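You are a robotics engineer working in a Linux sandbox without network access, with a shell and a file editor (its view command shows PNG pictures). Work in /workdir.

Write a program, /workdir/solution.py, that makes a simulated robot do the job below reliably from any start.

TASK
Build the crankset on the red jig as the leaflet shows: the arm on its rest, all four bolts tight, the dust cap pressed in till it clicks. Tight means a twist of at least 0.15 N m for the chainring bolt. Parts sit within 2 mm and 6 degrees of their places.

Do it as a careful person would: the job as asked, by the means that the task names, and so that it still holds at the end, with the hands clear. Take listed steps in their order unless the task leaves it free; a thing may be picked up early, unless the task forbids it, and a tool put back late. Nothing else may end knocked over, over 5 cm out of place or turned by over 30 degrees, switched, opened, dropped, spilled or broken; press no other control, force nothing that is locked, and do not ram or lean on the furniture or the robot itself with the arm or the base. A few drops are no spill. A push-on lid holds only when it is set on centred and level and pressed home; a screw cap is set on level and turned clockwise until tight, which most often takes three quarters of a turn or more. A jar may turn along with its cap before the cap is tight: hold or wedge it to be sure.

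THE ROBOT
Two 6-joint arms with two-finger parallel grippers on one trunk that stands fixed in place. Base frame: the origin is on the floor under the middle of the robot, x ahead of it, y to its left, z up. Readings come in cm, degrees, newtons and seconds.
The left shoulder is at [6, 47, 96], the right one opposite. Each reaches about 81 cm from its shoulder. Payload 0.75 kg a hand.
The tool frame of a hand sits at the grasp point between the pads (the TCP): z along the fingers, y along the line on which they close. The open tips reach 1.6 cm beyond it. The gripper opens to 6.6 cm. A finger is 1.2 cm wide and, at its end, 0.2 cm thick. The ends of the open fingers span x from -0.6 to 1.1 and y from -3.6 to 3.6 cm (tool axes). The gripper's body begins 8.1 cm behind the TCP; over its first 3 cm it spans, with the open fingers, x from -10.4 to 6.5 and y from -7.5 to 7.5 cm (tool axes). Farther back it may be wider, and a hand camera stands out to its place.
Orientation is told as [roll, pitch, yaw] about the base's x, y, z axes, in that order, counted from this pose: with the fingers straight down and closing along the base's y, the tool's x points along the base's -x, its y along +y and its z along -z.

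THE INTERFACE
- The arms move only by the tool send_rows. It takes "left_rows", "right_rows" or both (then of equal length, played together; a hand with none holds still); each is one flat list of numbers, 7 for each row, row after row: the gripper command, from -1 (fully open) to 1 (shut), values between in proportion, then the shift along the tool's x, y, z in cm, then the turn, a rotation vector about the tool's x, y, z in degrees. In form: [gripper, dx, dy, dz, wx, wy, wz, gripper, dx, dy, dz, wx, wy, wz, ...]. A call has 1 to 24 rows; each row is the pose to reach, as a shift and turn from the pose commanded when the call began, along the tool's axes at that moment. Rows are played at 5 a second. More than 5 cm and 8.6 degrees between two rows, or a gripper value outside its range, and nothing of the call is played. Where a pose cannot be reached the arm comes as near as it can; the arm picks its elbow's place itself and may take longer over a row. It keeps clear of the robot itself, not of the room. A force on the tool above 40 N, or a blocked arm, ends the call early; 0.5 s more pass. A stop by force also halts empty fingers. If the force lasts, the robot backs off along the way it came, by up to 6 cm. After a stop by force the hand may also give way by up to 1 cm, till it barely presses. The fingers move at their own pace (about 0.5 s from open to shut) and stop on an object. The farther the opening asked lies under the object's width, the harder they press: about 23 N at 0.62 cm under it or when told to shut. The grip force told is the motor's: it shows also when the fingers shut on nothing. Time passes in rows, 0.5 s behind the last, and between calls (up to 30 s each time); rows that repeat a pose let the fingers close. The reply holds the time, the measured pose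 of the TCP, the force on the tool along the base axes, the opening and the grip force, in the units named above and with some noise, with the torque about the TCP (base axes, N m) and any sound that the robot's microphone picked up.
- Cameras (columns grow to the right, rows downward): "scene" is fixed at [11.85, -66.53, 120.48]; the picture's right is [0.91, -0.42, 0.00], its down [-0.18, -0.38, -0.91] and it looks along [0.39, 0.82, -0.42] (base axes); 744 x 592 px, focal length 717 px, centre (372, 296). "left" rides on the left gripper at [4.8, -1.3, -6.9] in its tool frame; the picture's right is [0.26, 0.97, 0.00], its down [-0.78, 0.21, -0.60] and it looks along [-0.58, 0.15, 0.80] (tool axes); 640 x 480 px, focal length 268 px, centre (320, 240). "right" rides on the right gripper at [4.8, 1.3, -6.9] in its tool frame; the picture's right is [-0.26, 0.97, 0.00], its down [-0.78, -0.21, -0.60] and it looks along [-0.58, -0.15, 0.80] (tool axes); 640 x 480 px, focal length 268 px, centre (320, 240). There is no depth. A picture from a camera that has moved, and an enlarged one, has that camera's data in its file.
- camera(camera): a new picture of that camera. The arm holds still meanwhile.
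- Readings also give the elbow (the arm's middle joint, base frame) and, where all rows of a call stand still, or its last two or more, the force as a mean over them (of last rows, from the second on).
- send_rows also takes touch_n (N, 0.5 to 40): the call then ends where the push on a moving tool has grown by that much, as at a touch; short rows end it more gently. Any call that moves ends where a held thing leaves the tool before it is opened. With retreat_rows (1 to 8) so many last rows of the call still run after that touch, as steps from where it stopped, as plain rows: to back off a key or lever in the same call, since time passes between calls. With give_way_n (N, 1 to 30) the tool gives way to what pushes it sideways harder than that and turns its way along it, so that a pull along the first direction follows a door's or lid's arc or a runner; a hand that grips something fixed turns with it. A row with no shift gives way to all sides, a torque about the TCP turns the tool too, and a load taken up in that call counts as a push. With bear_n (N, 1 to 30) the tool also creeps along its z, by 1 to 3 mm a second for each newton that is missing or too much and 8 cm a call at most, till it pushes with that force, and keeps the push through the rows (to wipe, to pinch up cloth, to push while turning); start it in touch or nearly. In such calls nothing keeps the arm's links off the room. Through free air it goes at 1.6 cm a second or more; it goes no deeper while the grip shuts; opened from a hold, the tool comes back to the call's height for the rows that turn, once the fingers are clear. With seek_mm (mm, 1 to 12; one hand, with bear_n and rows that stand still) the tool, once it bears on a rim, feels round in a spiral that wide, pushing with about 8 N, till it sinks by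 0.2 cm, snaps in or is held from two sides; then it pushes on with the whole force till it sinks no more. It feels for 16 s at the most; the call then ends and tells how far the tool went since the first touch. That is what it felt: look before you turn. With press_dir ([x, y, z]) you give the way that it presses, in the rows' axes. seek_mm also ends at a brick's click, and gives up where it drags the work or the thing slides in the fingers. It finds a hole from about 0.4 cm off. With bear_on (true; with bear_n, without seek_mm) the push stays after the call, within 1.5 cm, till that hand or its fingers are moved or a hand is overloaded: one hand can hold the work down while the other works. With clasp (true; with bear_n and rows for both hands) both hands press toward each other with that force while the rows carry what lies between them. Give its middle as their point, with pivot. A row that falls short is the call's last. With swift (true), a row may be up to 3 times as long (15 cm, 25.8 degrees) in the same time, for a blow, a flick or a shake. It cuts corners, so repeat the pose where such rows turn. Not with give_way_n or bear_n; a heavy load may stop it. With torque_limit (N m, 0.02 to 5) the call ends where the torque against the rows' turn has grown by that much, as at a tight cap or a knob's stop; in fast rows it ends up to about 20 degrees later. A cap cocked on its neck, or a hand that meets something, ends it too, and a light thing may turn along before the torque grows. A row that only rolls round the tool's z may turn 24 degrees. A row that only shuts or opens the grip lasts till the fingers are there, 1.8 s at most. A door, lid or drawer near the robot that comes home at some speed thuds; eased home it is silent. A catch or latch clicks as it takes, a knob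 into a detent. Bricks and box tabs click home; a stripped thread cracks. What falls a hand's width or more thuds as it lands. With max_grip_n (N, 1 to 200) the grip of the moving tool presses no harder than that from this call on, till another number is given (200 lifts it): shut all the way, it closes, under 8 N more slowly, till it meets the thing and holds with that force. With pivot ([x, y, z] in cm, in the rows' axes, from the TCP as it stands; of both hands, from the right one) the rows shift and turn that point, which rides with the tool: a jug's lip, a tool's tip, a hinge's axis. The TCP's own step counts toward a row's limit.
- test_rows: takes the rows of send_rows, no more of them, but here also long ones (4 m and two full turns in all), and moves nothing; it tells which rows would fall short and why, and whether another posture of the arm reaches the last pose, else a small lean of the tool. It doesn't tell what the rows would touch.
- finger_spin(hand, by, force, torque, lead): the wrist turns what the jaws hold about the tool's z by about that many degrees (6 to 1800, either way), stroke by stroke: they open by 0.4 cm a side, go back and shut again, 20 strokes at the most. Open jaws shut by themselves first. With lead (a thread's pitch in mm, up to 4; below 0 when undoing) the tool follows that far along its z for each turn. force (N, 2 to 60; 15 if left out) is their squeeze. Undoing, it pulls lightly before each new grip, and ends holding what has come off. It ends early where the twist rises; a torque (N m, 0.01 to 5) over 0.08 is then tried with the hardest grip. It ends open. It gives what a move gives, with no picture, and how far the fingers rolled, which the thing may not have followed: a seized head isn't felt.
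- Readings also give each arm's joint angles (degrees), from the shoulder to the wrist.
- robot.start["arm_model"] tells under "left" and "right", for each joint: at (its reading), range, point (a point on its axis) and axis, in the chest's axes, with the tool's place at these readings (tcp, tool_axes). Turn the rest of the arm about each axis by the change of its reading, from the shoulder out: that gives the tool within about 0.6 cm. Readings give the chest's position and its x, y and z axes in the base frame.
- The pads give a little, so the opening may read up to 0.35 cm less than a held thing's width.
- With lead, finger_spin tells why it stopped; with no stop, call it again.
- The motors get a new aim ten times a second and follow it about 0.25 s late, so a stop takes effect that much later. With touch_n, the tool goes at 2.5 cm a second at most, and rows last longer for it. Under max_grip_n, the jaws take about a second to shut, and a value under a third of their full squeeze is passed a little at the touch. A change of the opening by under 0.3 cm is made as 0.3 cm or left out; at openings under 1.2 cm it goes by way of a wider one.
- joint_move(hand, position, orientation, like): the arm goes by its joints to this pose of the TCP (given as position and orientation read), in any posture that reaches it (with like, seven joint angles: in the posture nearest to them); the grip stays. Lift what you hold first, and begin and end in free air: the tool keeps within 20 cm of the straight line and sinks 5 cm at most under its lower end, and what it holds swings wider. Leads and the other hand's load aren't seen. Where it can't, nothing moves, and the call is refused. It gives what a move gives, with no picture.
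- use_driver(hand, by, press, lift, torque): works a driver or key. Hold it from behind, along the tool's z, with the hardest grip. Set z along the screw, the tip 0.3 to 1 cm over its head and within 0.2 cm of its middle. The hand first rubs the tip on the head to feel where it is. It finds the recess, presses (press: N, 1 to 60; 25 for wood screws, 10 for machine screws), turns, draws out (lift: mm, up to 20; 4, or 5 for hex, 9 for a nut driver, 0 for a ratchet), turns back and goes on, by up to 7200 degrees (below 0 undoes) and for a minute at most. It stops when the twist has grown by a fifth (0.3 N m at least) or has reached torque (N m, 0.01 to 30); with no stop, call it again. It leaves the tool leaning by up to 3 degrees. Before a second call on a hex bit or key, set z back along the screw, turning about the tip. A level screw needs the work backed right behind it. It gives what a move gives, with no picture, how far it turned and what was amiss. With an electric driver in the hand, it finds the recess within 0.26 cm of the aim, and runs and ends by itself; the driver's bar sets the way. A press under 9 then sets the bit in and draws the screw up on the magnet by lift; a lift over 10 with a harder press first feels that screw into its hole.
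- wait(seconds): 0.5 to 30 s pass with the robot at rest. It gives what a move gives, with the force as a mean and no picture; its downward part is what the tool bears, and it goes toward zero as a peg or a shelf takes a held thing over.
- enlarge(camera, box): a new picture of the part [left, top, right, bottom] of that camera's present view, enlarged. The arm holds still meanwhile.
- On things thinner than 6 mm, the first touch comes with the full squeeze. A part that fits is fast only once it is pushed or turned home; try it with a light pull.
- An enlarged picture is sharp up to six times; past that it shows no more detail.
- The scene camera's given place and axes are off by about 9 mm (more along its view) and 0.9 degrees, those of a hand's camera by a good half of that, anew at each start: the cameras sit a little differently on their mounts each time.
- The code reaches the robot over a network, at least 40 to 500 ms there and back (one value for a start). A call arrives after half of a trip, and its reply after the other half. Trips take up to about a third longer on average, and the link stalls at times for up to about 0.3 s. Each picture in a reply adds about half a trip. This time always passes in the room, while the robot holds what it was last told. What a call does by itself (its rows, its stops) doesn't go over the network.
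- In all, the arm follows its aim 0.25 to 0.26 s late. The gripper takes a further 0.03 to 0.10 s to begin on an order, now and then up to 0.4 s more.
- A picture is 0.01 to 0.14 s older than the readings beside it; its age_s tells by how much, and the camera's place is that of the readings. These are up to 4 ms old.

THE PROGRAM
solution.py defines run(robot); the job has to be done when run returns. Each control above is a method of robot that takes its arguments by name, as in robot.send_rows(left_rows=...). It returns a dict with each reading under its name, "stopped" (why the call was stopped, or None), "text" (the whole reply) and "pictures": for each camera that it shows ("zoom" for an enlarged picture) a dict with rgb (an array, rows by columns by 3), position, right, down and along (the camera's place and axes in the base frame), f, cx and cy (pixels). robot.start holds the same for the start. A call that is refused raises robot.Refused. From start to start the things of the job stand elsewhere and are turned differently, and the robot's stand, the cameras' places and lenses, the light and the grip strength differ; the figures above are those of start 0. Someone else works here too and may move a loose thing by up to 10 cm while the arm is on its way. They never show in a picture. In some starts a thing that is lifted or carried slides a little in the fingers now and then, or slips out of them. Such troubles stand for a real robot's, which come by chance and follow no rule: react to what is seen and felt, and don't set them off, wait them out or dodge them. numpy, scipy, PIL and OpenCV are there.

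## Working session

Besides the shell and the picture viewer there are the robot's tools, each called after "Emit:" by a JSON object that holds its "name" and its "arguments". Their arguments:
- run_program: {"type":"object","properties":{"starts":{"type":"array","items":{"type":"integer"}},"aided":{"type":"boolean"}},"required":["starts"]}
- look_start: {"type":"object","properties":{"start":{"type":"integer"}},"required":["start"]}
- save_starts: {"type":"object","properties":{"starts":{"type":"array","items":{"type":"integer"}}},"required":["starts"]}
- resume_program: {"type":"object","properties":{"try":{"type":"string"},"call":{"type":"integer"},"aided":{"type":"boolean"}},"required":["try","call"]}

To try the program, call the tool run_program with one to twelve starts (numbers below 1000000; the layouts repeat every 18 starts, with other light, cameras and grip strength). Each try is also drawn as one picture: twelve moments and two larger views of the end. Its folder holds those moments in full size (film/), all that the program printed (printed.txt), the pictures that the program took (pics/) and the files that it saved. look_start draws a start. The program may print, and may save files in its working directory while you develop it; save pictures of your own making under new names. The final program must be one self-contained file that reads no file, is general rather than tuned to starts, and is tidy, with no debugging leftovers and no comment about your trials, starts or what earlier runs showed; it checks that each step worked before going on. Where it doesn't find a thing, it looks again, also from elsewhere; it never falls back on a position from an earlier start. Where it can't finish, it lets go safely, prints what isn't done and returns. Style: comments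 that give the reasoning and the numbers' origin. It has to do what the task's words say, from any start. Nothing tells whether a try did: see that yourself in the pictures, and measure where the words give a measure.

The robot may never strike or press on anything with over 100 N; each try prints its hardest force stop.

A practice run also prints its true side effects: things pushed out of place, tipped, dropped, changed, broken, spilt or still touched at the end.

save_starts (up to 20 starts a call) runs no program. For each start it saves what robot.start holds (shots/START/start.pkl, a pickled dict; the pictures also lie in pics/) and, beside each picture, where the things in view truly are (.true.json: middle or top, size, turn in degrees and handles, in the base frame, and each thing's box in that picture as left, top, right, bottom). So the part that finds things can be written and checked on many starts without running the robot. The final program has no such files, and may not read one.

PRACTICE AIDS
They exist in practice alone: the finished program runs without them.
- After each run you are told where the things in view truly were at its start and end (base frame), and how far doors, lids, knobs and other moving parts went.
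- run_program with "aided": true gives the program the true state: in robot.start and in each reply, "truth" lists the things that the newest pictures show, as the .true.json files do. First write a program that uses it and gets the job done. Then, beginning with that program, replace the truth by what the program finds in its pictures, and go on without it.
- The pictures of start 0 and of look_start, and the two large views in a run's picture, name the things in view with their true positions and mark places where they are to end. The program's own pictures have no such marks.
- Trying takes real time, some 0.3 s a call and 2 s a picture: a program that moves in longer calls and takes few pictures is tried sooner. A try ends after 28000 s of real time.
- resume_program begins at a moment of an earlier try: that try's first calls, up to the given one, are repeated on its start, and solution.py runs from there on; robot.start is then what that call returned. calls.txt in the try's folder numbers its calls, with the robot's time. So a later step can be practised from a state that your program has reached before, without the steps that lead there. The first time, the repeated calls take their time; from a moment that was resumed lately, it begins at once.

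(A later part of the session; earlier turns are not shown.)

```bash
cd /workdir; cat src/c_vision.py src/d_shapes.py
```

```text
# ---------------------------------------------------------------------------------------------
# Seeing.  The metal parts mirror their surroundings, so they are found by their edges: a shape
# is a list of edge points with their directions, which is matched and then fitted to a picture.
# ---------------------------------------------------------------------------------------------


def arc(centre, radius, count, start=0.0, end=360.0):
    a = start + (np.arange(count) + 0.5) * (end - start) / count
    return np.c_[np.asarray(centre) + polar(radius, a), polar(np.sign(end - start), a + 90)]


def segment(a, b, count, margin=0.1):
    a, b = np.asarray(a, float), np.asarray(b, float)
    t = np.linspace(margin, 1 - margin, count)[:, None] if count != 1 else np.array([[0.5]])
    return np.c_[a + t * (b - a), np.tile((b - a) / norm(b - a), (count, 1))]


def moved(m, edges):
    return np.c_[apply(m, edges[:, :3]), edges[:, 3:] @ m[:3, :3].T]


def prism(corners, bottom, top, eye, count, margin=0.1):
    """Top edges of an upright prism (corners counter-clockwise), and the foot where it shows."""
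    edges = []
    for a, b in zip(corners, np.roll(corners, -1, 0)):
        edges.append(segment((*a[:2], top), (*b[:2], top), count, margin))
        if (eye[0] - a[0]) * (b[1] - a[1]) - (eye[1] - a[1]) * (b[0] - a[0]) > 0:
            edges.append(segment((*a[:2], bottom), (*b[:2], bottom), count, margin))
    return np.vstack(edges)


def plate(outline, bottom, top, eye):
    """Silhouette of a flat plate (material left of its outline): the foot where a wall shows."""
    shows = ((eye - outline[:, :3]) * np.cross(outline[:, 3:], UP)).sum(1) > 0
    edges = outline.copy()
    edges[:, 2] = np.where(shows, bottom, top)
    return edges


def facing(eye, radius, z, count, half=75):
    """The arc of a circle about the z axis that lies toward `eye`."""
    toward = np.degrees(np.arctan2(eye[1], eye[0]))
    return arc((0, 0, z), radius, count, toward - half, toward + half)


def wall(eye, radius, bottom, top, sides, foot):
    """The two side lines of a cylinder about the z axis, and the near arc of its foot."""
    far = np.hypot(eye[0], eye[1])
    if far < 1.3 * radius:
        return np.zeros((0, 6))
    toward, half = np.degrees(np.arctan2(eye[1], eye[0])), np.degrees(np.arccos(radius / far))
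    return np.vstack([segment(polar(radius, a, bottom), polar(radius, a, top), sides, 0.15)
                      for a in (toward - half, toward + half)]
                     + [facing(eye, radius, bottom, foot, half)])


def unhidden(edges, eye, drums):
    """Leave out the points that lie behind upright cylinders (x, y, radius, bottom, top)."""
    p, keep = edges[:, :3], np.ones(len(edges), bool)
    d = eye - p
    a = (d[:, :2] ** 2).sum(1) + 1e-9
    dz = np.where(np.abs(d[:, 2]) < 1e-9, 1e-9, d[:, 2])
    for x, y, radius, bottom, top in drums:
        o = p[:, :2] - (x, y)
        b = (o * d[:, :2]).sum(1)
        room = b * b - a * ((o * o).sum(1) - (radius - 0.01) ** 2)
        root = np.sqrt(np.maximum(room, 0))
        t0, t1 = (bottom + 0.01 - p[:, 2]) / dz, (top - 0.01 - p[:, 2]) / dz
        enter = np.maximum.reduce([(-b - root) / a, np.minimum(t0, t1), 0 * a])
        keep &= (room <= 0) | (enter >= np.minimum((-b + root) / a, np.maximum(t0, t1)))
    return edges[keep]


def behind(points, eye, body, margin=0.0):
    """Which points a convex body hides.  A body: outward normals, and a point on each face."""
    normals, anchors = (np.array(part, float) for part in body)
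    room = (normals * anchors).sum(1) + margin - points @ normals.T
    rate = (eye - points) @ normals.T
    t = room / np.where(np.abs(rate) < 1e-9, 1e-9, rate)
    return np.where(rate < 0, t, 0).max(-1).clip(0) < np.where(rate >= 0, t, 1).min(-1)


def finger_bodies(width):
    return [([(0, 0, 1), (0, -s, -0.097), (0, s, 0.45), (1, 0, 0.215), (-1, 0, 0.352)],
             [(0, 0, 1.6), (0, s * width / 2, 1.6), (0, s * (width / 2 + 0.25), 1.6),
              (0.8, 0, 1.6), (-0.15, 0, 1.6)]) for s in (1, -1)]


def sample(image, at, border=cv2.BORDER_REPLICATE):
    at = at.astype(np.float32)
    if at.ndim == 2:
        return sample(image, at[:, None], border)[:, 0] if len(at) else image[:0, 0]
    return np.concatenate([cv2.remap(image, at[i:i + 30000, :, 0], at[i:i + 30000, :, 1],
                                     cv2.INTER_LINEAR, borderMode=border)
                           for i in range(0, len(at), 30000)])


class View:
    """A hand camera's picture, with the arm's joint angles when it was taken."""

    def __init__(self, arm, picture):
        self.arm, self.width = arm, arm.width
        self.rgb = np.asarray(picture["rgb"])
        self.f = picture["f"]
        self.centre = np.array([picture["cx"], picture["cy"]]) - 0.5
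        self.size = np.array(self.rgb.shape[1::-1])
        self.q = backward(arm.shoulder, camera_pose(picture) @ inv(nominal_mount(arm.side)))
        # The square root evens out edges in light and in shade.
        self.image = cv2.GaussianBlur(np.sqrt(self.rgb.astype(np.float32) / 255), (0, 0), 0.8)
        self.flows = {}

    @property
    def tool(self):
        return self.arm.true_pose(self.q)

    @property
    def camera(self):
        return self.tool @ self.arm.mount

    def project(self, in_camera):
        return self.centre + self.f * in_camera[..., :2] / np.maximum(in_camera[..., 2:], 0.3)

    def pixels(self, points):
        p = np.asarray(points, float)
        return self.project(apply(inv(self.camera), p.reshape(-1, 3))).reshape(p.shape[:-1] + (2,))

    def on_level(self, pixels, z):
        """Where the rays through these pixels meet the level z."""
        c, p = self.camera, (np.asarray(pixels, float) - self.centre) / self.f
        rays = np.concatenate([p, np.ones(p.shape[:-1] + (1,))], -1) @ c[:3, :3].T
        return c[:3, 3] + rays * ((z - c[2, 3]) / np.minimum(rays[..., 2:], -1e-3))

    def shows(self, points, margin=0.04):
        """Which of these points lie in the picture and not behind a finger."""
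        u = self.pixels(points)
        seen = np.all((u > 3) & (u < self.size - 4), -1)
        for body in finger_bodies(self.width):
            seen &= ~behind(apply(inv(self.tool), points), self.arm.mount[:3, 3], body, margin)
        return seen

    def trace(self, m, edges):
        """Pixels and picture normals of edge points whose frame is m in the camera's."""
        u = self.project(apply(m, edges[:, :3]))
        d = self.project(apply(m, edges[:, :3] + 0.01 * edges[:, 3:])) - u
        d /= norm(d, axis=1)[:, None] + 1e-12
        return u, np.c_[d[:, 1], -d[:, 0]]

    def edges_of(self, shape, pose):
        edges = shape(apply(inv(pose), self.camera[:3, 3]))
        return edges[self.shows(apply(pose, edges[:, :3]))]

    def scale(self, point):
        """Pixels to the cm at that point."""
        return self.f / max(apply(inv(self.camera), point)[2], 1.0)

    def flow(self, blur):
        """Edge direction at each pixel (as a doubled angle), the same for weak and strong edges."""
        if blur not in self.flows:
            if 0 not in self.flows:
                gx, gy = (cv2.Sobel(self.image, -1, *k, scale=1 / 8) for k in ((1, 0), (0, 1)))
                xx, xy, yy = (gx * gx).sum(2), (gx * gy).sum(2), (gy * gy).sum(2)
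                grain = 6 * np.median((xx + yy)[::4, ::4]) + 4e-5
                self.flows[0] = np.dstack([xx - yy, 2 * xy]) / (xx + yy + grain)[..., None]
            if blur:
                self.flows[blur] = cv2.GaussianBlur(self.flows[0], (0, 0), blur)
        return self.flows[blur]

    def nearest_edges(self, u, n, reach, image=None):
        """The strongest step within `reach` pixels along each normal; near ones count more."""
        s = np.arange(-np.ceil(reach) - 1.5, np.ceil(reach) + 1.51, 0.5)
        v = sample(self.image if image is None else image, u[:, None] + n[:, None] * s[:, None])
        g = (v[:, 4:] - v[:, :-4]) / 2
        g = norm(g, axis=2) if g.ndim == 3 else np.maximum(g, 0)
        s, rows = s[2:-2], np.arange(len(u))
        peaks = (g[:, 1:-1] >= g[:, :-2]) & (g[:, 1:-1] >= g[:, 2:])
        k = np.argmax(peaks * np.sqrt(g[:, 1:-1]) * np.exp(-0.5 * (s[1:-1] / reach) ** 2), 1) + 1
        a, b, c = g[rows, k - 1], g[rows, k], g[rows, k + 1]
        off = s[k] + 0.5 * np.clip(0.5 * (a - c) / np.minimum(a - 2 * b + c, -1e-9), -1, 1)
        found = u + n * off[:, None]
        along = (sample(self.flow(0), found) * doubled(n)).sum(1)
        return found, peaks[rows, k - 1] & (along > 0.35)


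def doubled(n):
    return np.stack([n[..., 0] ** 2 - n[..., 1] ** 2, 2 * n[..., 0] * n[..., 1]], -1)


def likeness(view, edges, poses, blur):
    """For each of many poses, how well the picture's edges run along the shape's (-1 to 1)."""
    m = (inv(view.camera) @ poses).astype(np.float32)
    e = edges.astype(np.float32)
    p = e[:, :3] @ m[:, :3, :3].transpose(0, 2, 1) + m[:, None, :3, 3]
    t = e[:, 3:] @ m[:, :3, :3].transpose(0, 2, 1)
    d = t[..., :2] * p[..., 2:] - p[..., :2] * t[..., 2:]
    d /= np.sqrt(d[..., :1] ** 2 + d[..., 1:] ** 2) + 1e-9
    seen = sample(view.flow(blur), view.project(p), cv2.BORDER_CONSTANT)
    return -(seen * doubled(d)).sum((1, 2)) / max(len(edges), 1)


def climb(score, spread, count=500, rounds=6):
    """Cross-entropy search: draw around the best guesses so far.  score(guesses, 0..1)."""
    rng, spread = np.random.default_rng(0), np.asarray(spread, float)
    guesses = rng.normal(size=(3 * count, len(spread))) * spread
    guesses[0] = 0
    for i in range(rounds):
        best = guesses[np.argsort(-score(guesses, i / rounds))[:30]]
        scatter = 0.4 * np.cov(best.T) + np.diag(spread ** 2) * 1e-4 + 1e-12 * np.eye(len(spread))
        noise = rng.normal(size=(count, len(spread))) @ np.linalg.cholesky(scatter).T
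        guesses = np.vstack([best, best[rng.integers(30, size=count)] + noise])
    return guesses[np.argmax(score(guesses, 0.999))]


class Fit:
    """A shape's pose, the share of its edge points that were found, and those points."""

    def __init__(self, pose, share, seen, sights):
        self.pose, self.share, self.seen, self.sights = pose, share, seen, sights


def fit(views, shape, pose, spread, reaches=(4, 3, 2, 2), prior=None, image=None):
    """Draw a shape onto the nearest edges.  spread: how far it may leave `prior`, in its axes."""
    prior, weight = pose if prior is None else prior, 1 / np.asarray(spread, float) ** 2
    for reach in reaches:
        sights, total = [], 0
        for view in views:
            edges = view.edges_of(shape, pose)
            total += len(edges)
            if len(edges):
                u, n = view.trace(inv(view.camera) @ pose, edges)
                found, ok = view.nearest_edges(u, n, reach, image)
                sights.append((view, edges[ok, :3], found[ok], n[ok]))
        near = 0
        for _ in range(4):
            h, g, near = np.diag(weight), weight * to_steps(inv(prior) @ pose), 0
            for view, points, found, n in sights:
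                m = inv(view.camera) @ pose
                p = apply(m, points)
                miss = ((view.project(p) - found) * n).sum(1)
                pull = (view.f / p[:, 2:]
                        * np.c_[n, -(n * p[:, :2]).sum(1) / p[:, 2]]) @ m[:3, :3]
                j = np.c_[pull, np.radians(np.cross(points, pull))]
                # Neighbouring points err alike, so all of them count as some 30 free ones.
                sigma = max(0.5, reach / 4)
                w = min(1, 30 / max(len(miss), 1)) / (sigma ** 2 + miss ** 2)
                h, g = h + j.T @ (w[:, None] * j), g + j.T @ (w * miss)
                near += (np.abs(miss) < max(0.8, 0.012 * view.scale(pose[:3, 3]))).sum()
            pose = pose @ from_steps(-np.linalg.solve(h, g))
    return Fit(pose, near / max(total, 1), total, sights)


def find(view, shape, guess, spread, prior_spread=None, count=500):
    """Search about a guess, then fit.  The shape is searched in all axes with a spread."""
    spread = np.asarray(spread, float)
    edges = view.edges_of(shape, guess)
    if len(edges) < 8:
        return Fit(guess, 0.0, len(edges), [])
    edges = edges[::max(1, len(edges) // 110)]
    coarse = 4 if view.scale(guess[:3, 3]) * spread[:2].max() > 12 else 2

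    def score(steps, stage):
        blur = (coarse, 2, 1)[int(3 * stage)]
        return (likeness(view, edges, guess @ from_steps(steps), blur)
                - 0.002 * ((steps / spread) ** 2).sum(1))

    pose = guess @ from_steps(climb(score, spread, count))
    return fit([view], shape, pose, spread if prior_spread is None else prior_spread,
               (3, 2, 2), guess)


def scan(view, shape, guess, radius, yaws=(0,), keep=3):
    """The likeliest level poses within `radius` of a guess, best first."""
    step = 2.5 / view.scale(guess[:3, 3])
    line = np.arange(-radius, radius + step, step)
    grid = np.stack(np.meshgrid(line, line), -1).reshape(-1, 2)
    moves = from_steps(np.c_[grid, np.zeros((len(grid), 4))])
    scores = []
    for yaw in yaws:
        pose = guess @ turn(2, yaw)
        edges = shape(apply(inv(pose), view.camera[:3, 3]))
        scores.append(likeness(view, edges[::max(1, len(edges) // 60)], moves @ pose, 2))
    scores, poses = np.array(scores), []
    for _ in range(keep):
        k, i = np.unravel_index(np.argmax(scores), scores.shape)
        poses.append(moves[i] @ guess @ turn(2, yaws[k]))
        alike = np.abs(wrap(np.array(yaws) - yaws[k])) < 45
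        scores[np.ix_(alike, norm(grid - grid[i], axis=1) < max(0.3, 3 * step))] = -1
    return poses


# ---------------------------------------------------------------------------------------------
# The things of the job, with their measured sizes.  A shape gives the edges seen from `eye`.
# ---------------------------------------------------------------------------------------------

TABLE = 74.0
HOLE_ANGLES = (45.0, 135.0, 225.0, 315.0)
HOLES = polar(5.2, np.array(HOLE_ANGLES))  # a 104 mm bolt circle

# Jig: origin on the table amid the four posts, x toward the rest.
PLATE = np.array([(-6.18, -6.18), (18.98, -6.18), (18.98, 6.18), (-6.18, 6.18)])
PLATE_TOP, POST_TOP, POST_RADIUS = 1.16, 4.2, 1.205
POCKET_FLATS = 1.44
REST_X, REST_TOP = 14.5, 6.3
JIG_DRUMS = ([(x, y, POST_RADIUS, PLATE_TOP, POST_TOP) for x, y, _ in HOLES]
             + [(REST_X, 0, POST_RADIUS, PLATE_TOP, REST_TOP)])

# Crank board: origin on the table under its middle, x along the crank's arm, y away from us.
BOARD = np.array([(-16.0, -10.0), (16.0, -10.0), (16.0, 10.0), (-16.0, 10.0)])
BOARD_TOP = 1.7


def hexagon(flats, first_corner=0.0):
    return polar(flats / np.sqrt(3), first_corner + 60 * np.arange(6))


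def finger_edges(width):
    """The three sharp outlines of each finger: its end, its back and its outer front."""
    edges = []
    for s in (1, -1):
        def point(x, out, z):
            return x, s * (width / 2 + out), z
        for a, b, count in ((point(0.78, 0, 1.6), point(-0.15, 0, 1.6), 8),
                            (point(-0.15, 0, 1.6), point(-2.3, 0.594, -4.5), 20),
                            (point(1.68, 1.97, -2.5), point(0.816, 0.244, 1.6), 20)):
            edges.append(segment(*((b, a) if s > 0 else (a, b)), count, 0.8 / count))
    return np.vstack(edges)


def jig_shape(eye):
    edges = [prism(PLATE, 0.2, PLATE_TOP, eye, 22, 0.04), arc((REST_X, 0, REST_TOP), POST_RADIUS, 20)]
    for hole in HOLES:
        edges.append(arc(hole + POST_TOP * UP, POST_RADIUS, 30))
    return unhidden(np.vstack(edges), eye, JIG_DRUMS)


def board_shape(eye):
    return prism(BOARD, 0.25, BOARD_TOP, eye, 36, 0.03)


def about(shape, m):
    """The same shape, told in a frame that lies at m in its own."""
    return lambda eye: moved(inv(m), shape(apply(m, eye)))


NUT_FLATS, FLANGE, NUT_HEIGHT, BARREL = 1.4, 0.3, 1.68, 0.492
SPACER_RADIUS, SPACER_HEIGHT = 0.79, 0.355
BOLT_LENGTH, SHANK_LENGTH, HEAD_RADIUS, SHANK_RADIUS = 1.9, 1.1, 0.65, 0.39
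CAP_RADIUS, CAP_HEIGHT, PLUG_LENGTH = 1.4, 1.3, 0.6
RING_THICKNESS, SPIDER_THICKNESS, HUB_TOP = 0.3, 0.5, 2.7

# Heights over the table at which the parts sit on the jig.
NUT_SEAT = POST_TOP - FLANGE
NUT_TOP = NUT_SEAT + NUT_HEIGHT
SPACER_SEAT = POST_TOP + RING_THICKNESS
LARGE_RING_SEAT = SPACER_SEAT + SPACER_HEIGHT
CRANK_SEAT = LARGE_RING_SEAT + RING_THICKNESS


def post_shape(eye):
    return np.vstack([arc((0, 0, 0), POST_RADIUS, 48),
                      prism(hexagon(POCKET_FLATS, 30), 0, 0, np.zeros(3), 6, 0.15)])


def barrel_shape(eye, bottom=FLANGE, foot=10):
    """What shows of a sleeve nut above the level `bottom`."""
    return np.vstack([wall(eye, BARREL, bottom, NUT_HEIGHT - 0.15, 7, foot),
                      arc((0, 0, NUT_HEIGHT), 0.437, 28), arc((0, 0, NUT_HEIGHT), 0.372, 24)])


def nut_shape(eye):
    return unhidden(np.vstack([prism(hexagon(NUT_FLATS), 0, FLANGE, eye, 6, 0.15), barrel_shape(eye)]),
                    eye, [(0, 0, BARREL - 0.01, FLANGE, NUT_HEIGHT - 0.12)])


def nut_side_shape(eye):
    far, near = (0, FLANGE) if eye[2] > 0 else (FLANGE, 0)
    edges = [prism(hexagon(NUT_FLATS), far, near, eye, 5, 0.15), arc((0, 0, 0), 0.372, 16),
             wall(eye, BARREL, FLANGE, NUT_HEIGHT, 16, 0), arc((0, 0, NUT_HEIGHT - 0.06), 0.485, 30)]
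    return unhidden(np.vstack(edges), eye, [(0, 0, BARREL - 0.01, FLANGE, NUT_HEIGHT - 0.06),
                                            (0, 0, NUT_FLATS / 2, 0, FLANGE)])


def spacer_shape(eye):
    return np.vstack([arc((0, 0, SPACER_HEIGHT), SPACER_RADIUS, 48),
                      wall(eye, SPACER_RADIUS, 0, SPACER_HEIGHT, 0, 18),
                      arc((0, 0, SPACER_HEIGHT), 0.565, 30)])


def head_shape(eye):
    """A bolt's head: its rounded rim shows as the flat's edge in front, as an outline behind."""
    return np.vstack([facing(-eye, 0.639, 1.86, 24, 85), facing(eye, 0.591, BOLT_LENGTH, 20, 80),
                      wall(eye, HEAD_RADIUS, SHANK_LENGTH, 1.8, 6, 18),
                      arc((0, 0, BOLT_LENGTH), 0.373, 24)])


def bolt_shape(eye):
    shank = wall(eye, SHANK_RADIUS, 0.13, SHANK_LENGTH, 6, 10)
    return np.vstack([head_shape(eye), unhidden(shank, eye, [(0, 0, HEAD_RADIUS, SHANK_LENGTH, 1.8)])])


def bolt_side_shape(eye):
    edges = [wall(eye, SHANK_RADIUS, 0, SHANK_LENGTH, 12, 0), arc((0, 0, 0), 0.3, 16),
             wall(eye, HEAD_RADIUS, SHANK_LENGTH, BOLT_LENGTH, 10, 0),
             arc((0, 0, SHANK_LENGTH), HEAD_RADIUS, 30), arc((0, 0, BOLT_LENGTH), 0.6, 30)]
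    return unhidden(np.vstack(edges), eye, [(0, 0, SHANK_RADIUS - 0.01, 0, SHANK_LENGTH),
                                            (0, 0, HEAD_RADIUS - 0.01, SHANK_LENGTH, BOLT_LENGTH)])


def cap_shape(eye):
    return np.vstack([arc((0, 0, CAP_HEIGHT - 0.15), CAP_RADIUS, 48),
                      wall(eye, CAP_RADIUS, PLUG_LENGTH, CAP_HEIGHT - 0.15, 0, 18),
                      arc((0, 0, CAP_HEIGHT), CAP_RADIUS - 0.15, 40)])


def shaft_shape(eye):
    """The hex key's shaft, from its tip up; 0.6 across the flats, 0.69 across the corners."""
    return np.vstack([wall(eye, 0.325, -1.3, 9.3, 40, 0), facing(eye, 0.3, 0, 5, 50)])


def lobe_shape(eye):
    """The end of one of the spider's arms, in a sleeve nut's frame with x outward."""
    lobe = moved(shift(-5.2, 0, NUT_HEIGHT + 0.07), LOBE_OUTLINE)
    return np.vstack([plate(lobe, lobe[0, 2] - SPIDER_THICKNESS, lobe[0, 2], eye),
                      arc((0, 0, lobe[0, 2]), 0.53, 24), arc((0, 0, NUT_HEIGHT), 0.372, 24)])


def hub_shape(eye):
    return np.vstack([arc((0, 0, HUB_TOP), 1.87, 40), arc((0, 0, HUB_TOP), 1.145, 40)])


def stack_shape(level):
    """The jig with its four nuts, of which all above `level` shows."""
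    def shape(eye):
        nuts = [moved(shift(*seat), barrel_shape(eye - seat, level - NUT_SEAT, 0))
                for seat in HOLES + NUT_SEAT * UP]
        return np.vstack(nuts + [jig_shape(eye)[::2]] * (level == POST_TOP))
    return shape


def ring_shape(teeth, inner, pitch, tip):
    """A chainring: origin in the middle of its underside, holes at 45 degrees to the axes."""
    outline = []
    for hole, a in zip(HOLES, HOLE_ANGLES):
        outline += [arc(hole, 0.545, 14, 360, 0), arc(hole, 0.93, 10, a + 105, a + 255),
                    arc((0, 0, 0), inner, 14, a + 76, a + 14)]
    for a in np.arange(teeth) * 360 / teeth:
        outline += [arc(polar(pitch, a), 0.408, 3, a + 255, a + 105),
                    arc((0, 0, 0), tip, 1, a, a + 360 / teeth)]
    outline = np.vstack(outline)
    return lambda eye: plate(outline, 0, RING_THICKNESS, eye)


LOBE_OUTLINE = np.vstack([segment((2.75, -1.34, 0), (5.33, -1.01, 0), 8),
                          arc((5.2, 0, 0), 1.016, 12, -80, 80),
                          segment((5.33, 1.01, 0), (2.75, 1.34, 0), 8)])
SPIDER_OUTLINE = np.vstack([moved(turn(2, a), LOBE_OUTLINE) for a in HOLE_ANGLES])
SPIDER_HOLES = np.vstack([arc(hole + SPIDER_THICKNESS * UP, 0.53, 16) for hole in HOLES])
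ARM_OUTLINE = np.vstack([segment((2, -1.79, 0), (17, -1.14, 0), 26, 0.02),
                         arc((17, 0, 0), 1.14, 10, -85, 85),
                         segment((17, 1.14, 0), (2, 1.79, 0), 26, 0.02)])
ARM_BODY = ([(0, 0, 1), (0, 0, -1), (-1, 0, 0), (1, 0, 0), (0.04, 1, 0), (0.04, -1, 0)],
            [(0, 0, 2.6), (0, 0, 1.1), (0, 0, 0), (18, 0, 0), (0, 1.9, 0), (0, -1.9, 0)])


def crank_shape(eye):
    """The crank: origin amid the spider's underside, x along the arm."""
    spider = np.vstack([plate(SPIDER_OUTLINE, 0.02, SPIDER_THICKNESS, eye), SPIDER_HOLES])
    spider = unhidden(spider[~behind(spider[:, :3], eye, ARM_BODY, 0.1)], eye,
                      [(0, 0, 2.0, 0.6, HUB_TOP)])
    return np.vstack([spider, plate(ARM_OUTLINE, 1.23, 2.57, eye), arc((17, 0, 2.57), 0.77, 12),
                      arc((0, 0, HUB_TOP), 1.87, 24), arc((0, 0, HUB_TOP), 1.145, 24)])


# ---------------------------------------------------------------------------------------------
# How each kind of part is taken.  Grasps are tabled by heading (in the part's frame) and lean.
# ---------------------------------------------------------------------------------------------

HEADING_STEP = 10
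HEADINGS = np.arange(0, 360, HEADING_STEP)
LEANS = np.arange(0, 56, 5)


def grasp_at(point, heading, lean):
    """The fingers astride `point`, their lowest corners level with it.

    A finger's end runs from x = -0.15 to 0.8.  Leaning, the part goes toward the lower corner.
    """
    sine = np.sin(np.radians(lean))
    drop = (0.475 - 0.4 * abs(sine)) * abs(sine)
    return shift(*(point + drop * UP)) @ tool_axes(heading, lean) @ shift(-0.32 - 0.4 * sine, 0, -1.6)


class Kind:
    """width: between the pads.  period: the turn that leaves it the same.  blocks: its bulk.
    grip(heading): where the fingers' ends go and which way the hand leans (1 or -1), or None."""

    def __init__(self, name, shape, width, period, blocks, grip):
        self.name, self.shape, self.width, self.period = name, shape, width, period
        self.blocks = np.array(blocks, float)
        self.round = period == HEADING_STEP
        x, _, _, half, _, radius, _, top = self.blocks[0]
        self.middle, self.size = np.array([x, 0, top / 2]), np.hypot(half + radius, top / 2)
        self.small = self.size < 3
        self.depth_tolerance = 0.07 if top < 1 else 0.14
        self.upright, self.forms = self, [self]
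        self.grasps = np.tile(np.eye(4), (len(HEADINGS), len(LEANS), 1, 1))
        self.taken = np.array([grip(heading) is not None for heading in HEADINGS])
        for i in np.flatnonzero(self.taken):
            point, way = grip(HEADINGS[i])
            self.grasps[i] = [grasp_at(np.array(point), HEADINGS[i], way * lean) for lean in LEANS]

    def may_lie(self, shape, tilt, height, grip, slant):
        """Add the form in which it lies on its side, its foot toward x and `height` up.

        The hand comes from the top end's side, `grip` from the foot, camera down or camera up.
        Let go with less than `slant`, the part rocks onto its foot.
        """
        lie = shift(self.middle[2], 0, height) @ turn(1, -tilt) @ turn(2, 30)
        point = (self.middle[2] - grip, 0, 0.12)
        form = Kind(self.name, about(shape, inv(lie)), self.width, 360,
                    [(0, 0, 0, 0.25, 0, 0.75, 0, 1.4)], {0: (point, 1), 180: (point, -1)}.get)
        form.upright, form.slants = self, np.linspace(0, slant, 4)
        form.stood = np.array([shift(z=0.012 * s) @ turn(1, -s) @ turn(2, 30) @ inv(lie)
                               for s in form.slants])
        self.forms.append(form)


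def pillar(x, y, radius, bottom, top):
    """A block is (x, y, yaw, half length, half width, corner radius, bottom, top)."""
    return x, y, 0, 0, 0, radius, bottom, top


def rim_grip(radius):
    """A ring is pinched across its rim, midway between two lobes."""
    return lambda h: (polar(radius, h + 90, -0.15), 1) if h % 90 == 0 else None


NUT = Kind("sleeve nut", nut_shape, 2 * BARREL, 60, [pillar(0, 0, 0.8, 0, NUT_HEIGHT)],
           lambda h: ((0, 0, 0.55), 1))
SPACER = Kind("spacer", spacer_shape, 2 * SPACER_RADIUS, HEADING_STEP,
              [pillar(0, 0, SPACER_RADIUS, 0, SPACER_HEIGHT + 0.2)], lambda h: ((0, 0, 0.0), 1))
BOLT = Kind("bolt", bolt_shape, 2 * HEAD_RADIUS, HEADING_STEP,
            [pillar(0, 0, HEAD_RADIUS, 0, BOLT_LENGTH)], lambda h: ((0, 0, 1.3), 1))
CAP = Kind("dust cap", cap_shape, 2 * CAP_RADIUS, HEADING_STEP,
           [pillar(0, 0, CAP_RADIUS, 0, CAP_HEIGHT)], lambda h: ((0, 0, 0.68), 1))
SMALL_RING = Kind("small chainring", ring_shape(32, 5.5, 6.45, 6.74), 0.95, 90,
                  [pillar(0, 0, 6.74, 0, RING_THICKNESS)], rim_grip(6.05))
LARGE_RING = Kind("large chainring", ring_shape(40, 6.8, 8.06, 8.35), 1.26, 90,
                  [pillar(0, 0, 8.35, 0, RING_THICKNESS)], rim_grip(7.5))
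CRANK = Kind("crank", crank_shape, 3.4, 360,
             [(8.5, 0, 0, 8.5, 0, 1.7, 0, HUB_TOP), (0, 0, 45, 5.2, 0, 1.1, 0, SPIDER_THICKNESS),
              (0, 0, 135, 5.2, 0, 1.1, 0, SPIDER_THICKNESS)],
             lambda h: ((4.5, 0, 1.15), 1) if h % 180 == 0 else None)
KEY = Kind("hex key", shaft_shape, 1.8, 180,
           [(0, 0, 0, 3.1, 0, 0.9, 10, 11.8), pillar(0, 0, 0.35, 0, 10)], lambda h: None)
NUT.may_lie(nut_side_shape, 99, 0.74, 1.1, 24)
BOLT.may_lie(bolt_side_shape, 90, 0.58, 1.6, 6)
```

```bash
cd /workdir; cat src/f_room.py src/g_arm.py
```

```text
# ---------------------------------------------------------------------------------------------
# Keeping clear.  The room is a list of upright blocks, the hand a list of balls.
# ---------------------------------------------------------------------------------------------

TABLE_BLOCK = np.array([(50, 0, 0, 80, 120, 0, 0, TABLE)], float)
# Each group begins with its slab.  The leaflet stands behind the jig, leaning back.
JIG_BLOCKS = np.array([(6.4, 0, 0, 12.6, 6.2, 0, 0, PLATE_TOP), (0, 27, 0, 22, 8, 0, 0, 22)]
                      + [pillar(*d) for d in JIG_DRUMS])

# The ring board: origin midway between the rings, which lie on two rails.
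RING_STAND, RING_SPACING = 2.9, 18.4
RING_BOARD_BLOCKS = np.array([(-0.7, 0, 0, 18.5, 10, 0, 0, BOARD_TOP), (-0.7, 0, 0, 17, 5.5, 0, 0, 2.55)])

# The places on the crank board.  The hex key stands in a holder, its handle across the board;
# it counts as a wall, since the hand comes down from above.
CRANK_STAND = shift(-10.45, 4.6, 2.5)
SPACER_PEGS = [shift(x, -3.6, 2.7) for x in (-2.1, 1.9, 5.9, 9.9)]
BOLT_CUPS = [shift(x, y, 2.0) for x in (-14.1, -10.1) for y in (-7.8, -3.6)]
KEY_STAND, HOLDER_DEPTH = flat(13.5, 5.5, BOARD_TOP, 90), 4.3
BOARD_BLOCKS = np.array([(0, 0, 0, 16, 10, 0, 0, BOARD_TOP), pillar(13.5, 5.5, 1.3, 0, 6.0),
                         (13.5, 5.5, 90, 3.2, 0, 1.1, 0, 13.6),
                         pillar(-10.45, 4.6, 1.6, 0, 2.5), pillar(4.0, 4.6, 1.2, 0, 3.7)]
                        + [pillar(*p[:2, 3], 0.65, 0, 2.65) for p in SPACER_PEGS]
                        + [pillar(*p[:2, 3], 1.0, 0, 3.1) for p in BOLT_CUPS])

# Balls (x, y, z, radius) in the tool frame, with some margin except at the fingers' ends.
# A finger's y counts from its inner face.
FINGER_BALLS = np.array([(0.1, 0.15, 1.25, 0.3), (0.55, 0.15, 1.25, 0.3), (0.0, 0.4, 0.5, 0.5),
                         (0.65, 0.4, 0.5, 0.5), (0.2, 0.7, -0.6, 1.0), (0.0, 1.3, -2.3, 1.7),
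                         (-0.3, 1.8, -4.5, 2.4)])
BODY_BALLS = np.array([(-0.8, y, -7.9, 2.9) for y in (-6.5, -3.3, 0, 3.3, 6.5)]
                      + [(5.3, y, -7.7, 2.0) for y in (-1.4, 1.4)]
                      + [(-8.3, 0, -10.3, 3.6), (-1, 0, -12, 3.8), (0, 0, -16, 3.8), (0, 0, -20, 4)])


def hand_balls(opening):
    finger = FINGER_BALLS + (0, opening / 2, 0, 0)
    return np.vstack([finger, finger * (1, -1, 1, 1), BODY_BALLS])


def placed(pose, blocks):
    """The blocks of a thing that stands at this pose."""
    middles = apply(pose, np.c_[blocks[:, :2], np.zeros(len(blocks))])
    return np.c_[middles[:, :2], blocks[:, 2] + yaw_of(pose), blocks[:, 3:6],
                 blocks[:, 6:] + middles[:, 2:]]


def corners_of(block):
    """Points that span a block."""
    x, y, yaw, half_x, half_y, radius, bottom, top = block
    rim = polar(1, np.arange(22.5, 360, 45))
    rim = 1.08 * radius * rim + np.sign(rim) * (half_x, half_y, 0)
    return np.vstack([apply(flat(x, y, z, yaw), rim) for z in (bottom, top)])


def within(block, points):
    """Which points lie over or under a block."""
    at = from_steps(np.pad(np.reshape(points, (-1, 3))[:, :2], ((0, 0), (0, 4))))
    return clearance([(*block[:6], -1, 1)], np.zeros((1, 4)), at) < 0


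def underside(blocks):
    """Points (as balls) on the lower rims of a thing's blocks."""
    points = [apply(flat(x, y, bottom, yaw), polar(radius, np.arange(0, 360, 45)) + (along, 0, 0))
              for x, y, yaw, half, _, radius, bottom, _ in blocks
              for along in np.linspace(-half, half, int(half) + 1)]
    return np.pad(np.vstack(points), ((0, 0), (0, 1)))


def clearance(blocks, balls, poses):
    """The least gap between the blocks and the balls, for each pose of the balls' frame."""
    poses = np.asarray(poses, np.float32)
    p = balls[:, :3].astype(np.float32) @ np.swapaxes(poses[..., :3, :3], -1, -2)
    p += poses[..., None, :3, 3]
    least = np.full(p.shape[:-1], np.inf, np.float32)
    low, high = p.reshape(-1, 3).min(0), p.reshape(-1, 3).max(0)
    for x, y, yaw, half_x, half_y, radius, bottom, top in blocks:
        if norm(np.clip((x, y), low[:2], high[:2]) - (x, y)) > half_x + half_y + radius + 7:
            continue  # too far off to matter
        local = np.abs((p[..., :2] - (x, y)) @ turn(2, yaw)[:2, :2]) - (half_x, half_y)
        side = norm(local.clip(0), axis=-1) + local.max(-1).clip(None, 0) - radius
        height = np.maximum(p[..., 2] - top, bottom - p[..., 2])
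        gap = np.hypot(side.clip(0), height.clip(0)) + np.maximum(side, height).clip(None, 0)
        least = np.minimum(least, gap)
    return (least - balls[:, 3]).min(-1)


# ---------------------------------------------------------------------------------------------
# Moving.  Each soft joint stops short of its command by an angle that depends on the way it
# last ran (friction), so commands lead the wanted angle by that much; the leads are learned.
# ---------------------------------------------------------------------------------------------

FULL_STRETCH = 60.3  # of 60.6 from shoulder to wrist
PLAY = np.array([0.16, 0.96, 0.5, 0.15, 0.18, 0.18])  # half the friction band of each joint
STILL = np.array([0.02, 0.02, 0.03, 0.05, 0.04, 0.1])  # smaller steps are not worth making
FINE_JOINTS = [1, 3, 4, 5]
STIFFNESS = np.array([43, 265, 227, 10.4, 37, 10.4])  # N m a radian, measured under load
TIP = np.array([0.32, 0.0, 1.6])  # midway between the fingers' ends, in the tool frame


class Mishap(Exception):
    """A step went wrong and may be tried again."""


class Unreachable(Mishap):
    """A step cannot be done from where things are."""


class Arm(Model):
    def __init__(self, robot, side):
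        super().__init__(side)
        self.robot = robot
        self.bias, self.opening, self.learned = np.zeros(3), 6.6, np.zeros(6)
        self.heard_click = False
        self.bend = 1  # the wrist is bent down; -1 while it is bent up, for the hex key
        self.table_rise = 0.0  # how much higher than thought this arm has felt the table
        self.take(robot.start)
        self.aim = self.reading
        self.load = self.held = None  # the part in the fingers, and its pose in the tool frame

    def take(self, reply):
        self.reply = reply
        self.heard_click |= any(word in str(reply.get("heard")) for word in ("click", "snap"))
        self.reading = read_pose(reply, self.side)
        self.width = reply[self.side + "_width"]
        self.q = backward(self.shoulder, shift(*self.bias) @ self.reading)

    @property
    def tool(self):
        return self.true_pose(self.q)

    def strain(self, tools):
        """How awkward each pose is; infinite where it, or 3 cm over it, is out of reach.

        A nearly straight arm or wrist is close to a singularity, where it moves inexactly.
        """
        _, _, elbow, roll, pitch, spin = np.moveaxis(self.joints_for(tools), -1, 0)
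        pitch = pitch * self.bend
        out = wrist_of(tools) - self.base
        stretch = np.maximum(norm(out, axis=-1), norm(out + 3 * UP, axis=-1))
        cost = (((stretch - 54).clip(0) / 3) ** 2 + ((32 - pitch).clip(0) / 10) ** 2
                + (roll / 70) ** 2 + (spin / 110) ** 2)
        return np.where((stretch < FULL_STRETCH - 0.2) & (pitch > 13) & (pitch < 120) & (elbow < 168)
                        & (np.abs(roll) < 85) & (np.abs(spin) < 160), cost, np.inf)

    def bearing(self, point):
        return np.degrees(np.arctan2(point[1] - self.base[1], point[0] - self.base[0]))

    def slack(self, q):
        """The command under which each joint rests amid its friction band: weight pulls it down."""
        reach = norm((wrist_of(forward(self.shoulder, q)) - self.shoulder)[:2])
        return q + self.learned + np.array([0, -0.025 * reach, -0.5, 0, 0.08, 0])

    def view_from(self, picture):
        """A picture's data tell the hand's pose without the readings' small steady error."""
        view = View(self, picture)
        error = forward(self.shoulder, view.q)[:3, 3] - self.reading[:3, 3] - self.bias
        self.bias = self.bias + (0.15 if self.bias.any() else 1) * error.clip(-0.1, 0.1)
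        self.q = view.q
        return view

    def look(self):
        view = self.view_from(self.robot.camera(camera=self.side)["pictures"][self.side])
        self.lens = view.f, view.centre
        return view

    def zoom(self, points, most=6.0):
        """An enlarged picture that just holds these points."""
        f, centre = self.lens
        p = apply(inv(self.tool @ self.mount), np.reshape(points, (-1, 3)))
        u = centre + f * p[:, :2] / np.maximum(p[:, 2:], 1.0)
        size = np.array([640, 480])
        half = size * np.clip((np.ptp(u, axis=0) / size).max(), 1 / most, 1) / 2
        middle = np.clip((u.min(0) + u.max(0)) / 2, half, size - half)
        box = [int(round(x)) for x in (*(middle - half), *(middle + half))]
        return self.view_from(self.robot.enlarge(camera=self.side, box=box)["pictures"]["zoom"])

    def anchor(self, tool=None):
        """Rows count from a command that is never told; an absolute move makes it known."""
        q = self.slack(self.q if tool is None else self.joints_for(tool))
        aim, mirror = forward(self.shoulder, q), 1 if self.side == "right" else -1
        like = np.insert(q * (mirror, 1, 1, mirror, 1, mirror), 2, 0)  # as the readings count them
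        angles = Rotation.from_matrix((aim @ FINGERS_DOWN)[:3, :3]).as_euler("xyz", degrees=True)
        try:
            self.take(self.robot.joint_move(hand=self.side, position=aim[:3, 3].tolist(),
                                            orientation=angles.tolist(), like=like.tolist()))
        except self.robot.Refused as refusal:
            dbg("REFUSED", refusal)  # DEV
            return  # the command as reckoned stays good to some millimetres
        self.aim = aim

    def send(self, aims, openings=None, **options):
        """Play commanded poses, one to a row or more if it is long, in as few calls as can be."""
        rows, longest = [(self.aim, self.opening)], 3 if options.get("swift") else 1
        for aim, opening in zip(aims, openings or [self.opening] * len(aims)):
            last, step = rows[-1][0], to_steps(inv(rows[-1][0]) @ aim)
            most = 23.5 if norm(step[:5]) < 1e-6 else 8.5  # a mere roll may be faster
            count = int(max(norm(step[:3]) / 4.9, norm(step[3:]) / most) / longest) + 1
            rows += [(last @ from_steps(step * (i + 1) / count), opening) for i in range(count)]
        for first in range(1, len(rows), 24):
            part = rows[first:first + 24]
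            numbers = [[np.clip(1 - opening / 3.3, -1, 1), *to_steps(inv(self.aim) @ pose)]
                       for pose, opening in part]
            self.take(self.robot.send_rows(**{self.side + "_rows": np.ravel(numbers).tolist()},
                                           **options))
            self.aim, self.opening = part[-1]
            if self.reply["stopped"]:
                self.aim = forward(self.shoulder, self.slack(self.q))  # it stays where it is
                raise Mishap(f"the {self.side} arm stopped: {self.reply['stopped']}")

    def between(self, start, end, pace):
        """Poses from start to end, `pace` cm or 2.4 times as many degrees apart at most."""
        move = end[:3, 3] - start[:3, 3]
        spin = to_steps(inv(start) @ end)[3:]
        count = max(norm(move) / pace, norm(spin) / min(7.4, 2.4 * pace))
        # The last steps are short, so that the lagging arm cuts no corner and does not overshoot.
        times = np.arange(1, np.ceil(count) + 1) / max(np.ceil(count), 1) if count > 1 else [1.0]
        if norm(move) > 1.5 and pace > 1:
            times = np.r_[times[:-1], 1 - 0.4 / len(times), 1 - 0.12 / len(times), 1]
        poses = [shift(*(t * move)) @ start @ from_steps(np.r_[0, 0, 0, t * spin]) for t in times]
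        for i, pose in enumerate(poses):
            out = wrist_of(pose) - self.base
            poses[i] = shift(*(out * min(0, FULL_STRETCH / norm(out) - 1))) @ pose
        return poses

    def route(self, targets, pace, start=None):
        poses, here = [], self.tool if start is None else start
        for target in targets:
            qa, qb = self.joints_for(here), self.joints_for(target)
            if abs(qa[5] - qb[5]) > 140:  # the short way round might pass the wrist's stop
                middle = self.true_pose((qa + qb) / 2)
                middle[:3, 3] = (here[:3, 3] + target[:3, 3]) / 2
                poses, here = poses + self.between(here, middle, pace), middle
            poses, here = poses + self.between(here, target, pace), target
        return poses

    def commands(self, poses):
        """Commands that lead each joint by its friction, and the way in which each ran last."""
        aims, turning_point, way = [], self.q.copy(), np.zeros(6)
        for pose in poses:
            q = self.joints_for(pose)
            step = q - turning_point
            runs = (np.abs(step) > STILL) | (step * way > 0)
            way = np.where(runs, np.sign(step), way)
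            turning_point = np.where(runs, q, turning_point)
            aims.append(forward(self.shoulder, self.slack(q) + way * PLAY))
        return aims, way

    def go(self, *targets, pace=3.6, opening=None, free=True):
        """Straight lines through the targets.  In free air, what is missed is learned."""
        before, poses = self.q, self.route(targets, pace)
        aims, way = self.commands(poses)
        self.opening = self.opening if opening is None else opening
        self.send(aims)
        if free:
            wanted = self.joints_for(poses[-1])
            ran = (way != 0) & (np.abs(wanted - before) > 0.3)
            self.learned = self.learned + 0.3 * ran * np.clip(wanted - self.q, -1.5, 1.5)
            self.robot.notes.append(("go", self.side, before, wanted, self.q, way, backward(self.shoulder, self.aim), self.reply["time"], self.load and self.load.kind.name))  # DEV

    def travel(self, blocks, *targets, opening=None):
        """Up, over and down to the first target, just high enough for the hand and its load."""
        balls = hand_balls(max(self.width, opening or 0))
        if self.load:
            bulk = underside(self.load.kind.blocks)
            balls = np.vstack([balls, np.c_[apply(self.held, bulk[:, :3]), bulk[:, 3]]])
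        ends = self.tool, targets[0]
        margin = min(1.5, clearance(blocks, balls, ends).max())
        for level in TABLE + np.arange(2, 24, 1.5):
            corners = [raised(end, level - end[2, 3]) if end[2, 3] < level else end for end in ends]
            crossing = corners[:1] + self.route(corners[1:], 1.5, corners[0])
            if clearance(blocks, balls, crossing).min() >= margin:
                break
        # The arm trails its command and cuts corners, so it goes a little higher on a long way.
        extra = min(1.5, 0.15 * norm(ends[0][:2, 3] - ends[1][:2, 3]))
        corners = [raised(end, level + extra - end[2, 3]) for end in ends if end[2, 3] < level + extra]
        self.go(*corners, *targets, opening=opening)

    def fine_step(self, point, miss):
        """Joint steps that shift `point` (tool frame) and turn the heading by `miss`.

        The waist and the elbow stay put: their long levers make their steps too coarse.
        """
        tool, slopes, step = self.tool, [], np.zeros(6)
        for joint in FINE_JOINTS:
            other = self.true_pose(self.q + 0.01 * np.eye(6)[joint])
            slopes.append(self.miss(other, point, tool) / 0.01)
        step[FINE_JOINTS] = np.linalg.solve(np.array(slopes).T, miss)
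        return step

    def miss(self, target, point, tool=None):
        """The shift of `point` and the turn about the upright that lead to the target."""
        tool = self.tool if tool is None else tool
        return np.r_[apply(target, point) - apply(tool, point), to_steps(target @ inv(tool))[5]]

    def settle(self, target, tolerance):
        """Trim the fingers' ends onto a target; tolerance: (sideways, upright)."""
        tapper, miss = Tapper(self, target, TIP), self.miss(target, TIP)
        for _ in range(4):
            if norm(miss[:2]) < tolerance[0] and abs(miss[2]) < tolerance[1]:
                break
            miss = tapper.tap(0.2, 0.0)
            tapper.deepen(-0.7 * miss[2])
        return miss

    def grip(self, opening, **options):
        self.opening = opening
        self.send([self.aim], **options)

    def roll(self, angle, **options):
        """Turn the last joint alone, clockwise seen from behind."""
        self.send([self.aim @ turn(2, angle * share) for share in (1 / 3, 2 / 3, 1)], **options)

    def relax(self):
        """Stop pressing: command each joint to where it is."""
        self.send([forward(self.shoulder, self.slack(self.q))])

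    def bear_down(self, force):
        """Push straight down with the fingers' ends, then let up.

        Each joint is bent by just its share of the force; a command that merely lay deeper would
        push sideways as well.  A friction of up to 8 N fades while the push lasts.
        """
        q, tip = self.q, apply(self.tool, TIP)
        levers = np.array([(tip - apply(self.true_pose(q + step), TIP))[2]
                           for step in 0.01 * np.eye(6)]) / np.radians(0.01) / 100
        bend = np.degrees(force * levers / STIFFNESS) + PLAY * np.clip(levers / 0.05, -1, 1)
        self.send([forward(self.shoulder, self.slack(q) + share * bend)
                   for share in (0.2, 0.4, 0.55, 0.7, 0.85, 1, 1, 1, 1, 1, 0.6, 0.3, 0)])

    def viewpoint(self, blocks, point, distance, swing=0.0, lean=0.0):
        """A pose that points at `point`, as near as may be to this distance, swing and lean."""
        wishes = [(distance + back, swing + aside, more) for back in (0, 3, 7, 12)
                  for aside in range(-45, 46, 15) for more in LEANS]
        poses = np.array([reach_to(point, self.bearing(point) + s, k, d) for d, s, k in wishes])
        cost = 0.3 * self.strain(poses) + (((wishes - np.array([distance, swing, lean]))
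                                            / (3, 25, 15)) ** 2).sum(1)
        cost[clearance(blocks, hand_balls(self.opening), poses) < 1.2] = np.inf
        if not np.isfinite(cost.min()):
            raise Unreachable(f"the {self.side} hand cannot look there")
        return poses[np.argmin(cost)]


def reach_to(point, heading, lean, back=0.0):
    """The tool pose with the fingers' ends at `point`, or `back` short of it."""
    return shift(*point) @ tool_axes(heading, lean) @ shift(*(-TIP - back * UP))


def raised(pose, height):
    return shift(0, 0, height) @ pose


class Tapper:
    """Sets a held part down again and again.  Each move lands some 0.5 mm off at random, more
    than most fits allow, so the mean miss is trimmed away and a lucky tap goes in."""

    def __init__(self, arm, target, point):
        self.arm, self.point, self.target, self.count = arm, point, target, 0
        self.command = arm.slack(arm.q + arm.fine_step(point, arm.miss(target, point)))
        self.down = arm.fine_step(point, [0, 0, -1, 0])
        self.last = arm.slack(arm.q)

    def aim_at(self, target):
        self.command = self.command + self.arm.fine_step(
            self.point, self.arm.miss(target, self.point, self.target))
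        self.target = target

    def level(self, depth, way, command=None):
        command = self.command if command is None else command
        return command + depth * self.down + way * PLAY[1] * np.eye(6)[1]

    def deepen(self, depth):
        self.command = self.command + depth * self.down

    def play(self, commands):
        self.arm.send([forward(self.arm.shoulder, c) for c in commands])
        return self.arm.miss(self.target, self.point)

    def land(self):
        """Come down onto a surface near the target, with some 3 N, and let up at once.

        The last of the way is the shoulder's alone, so that a stopped hand does not creep.
        """
        sink = np.degrees(1 / norm((self.target[:3, 3] - self.arm.base)[:2])) * np.eye(6)[1]
        rows = [self.level(-0.4, 1) + depth * sink for depth in (0, 0.3, 0.55, 0.8, 0.8)]
        return self.play([self.level(-0.8, 1)] + rows + [self.level(-0.4, 0) + 0.4 * sink])

    def tap(self, lift, press):
        """Up by `lift`, over, and down till `press` under the target; gives what is missing."""
        rows = [self.level(-lift, -1, self.last)] * (self.count > 0) + [self.level(-lift, -1)]
        miss = self.play(rows + [self.level(depth, 1) for depth in (-lift / 2, min(press, 0.05), press)])
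        self.last, self.count = self.command, self.count + 1
        gain = max(0.35, 0.9 / self.count)
        self.command = self.command + self.arm.fine_step(self.point, miss * (gain, gain, 0, gain))
        dbg("     tap", turn(2, -self.arm.q[0])[:3, :3] @ miss[:3] * 10, miss[3])  # DEV
        return miss
```

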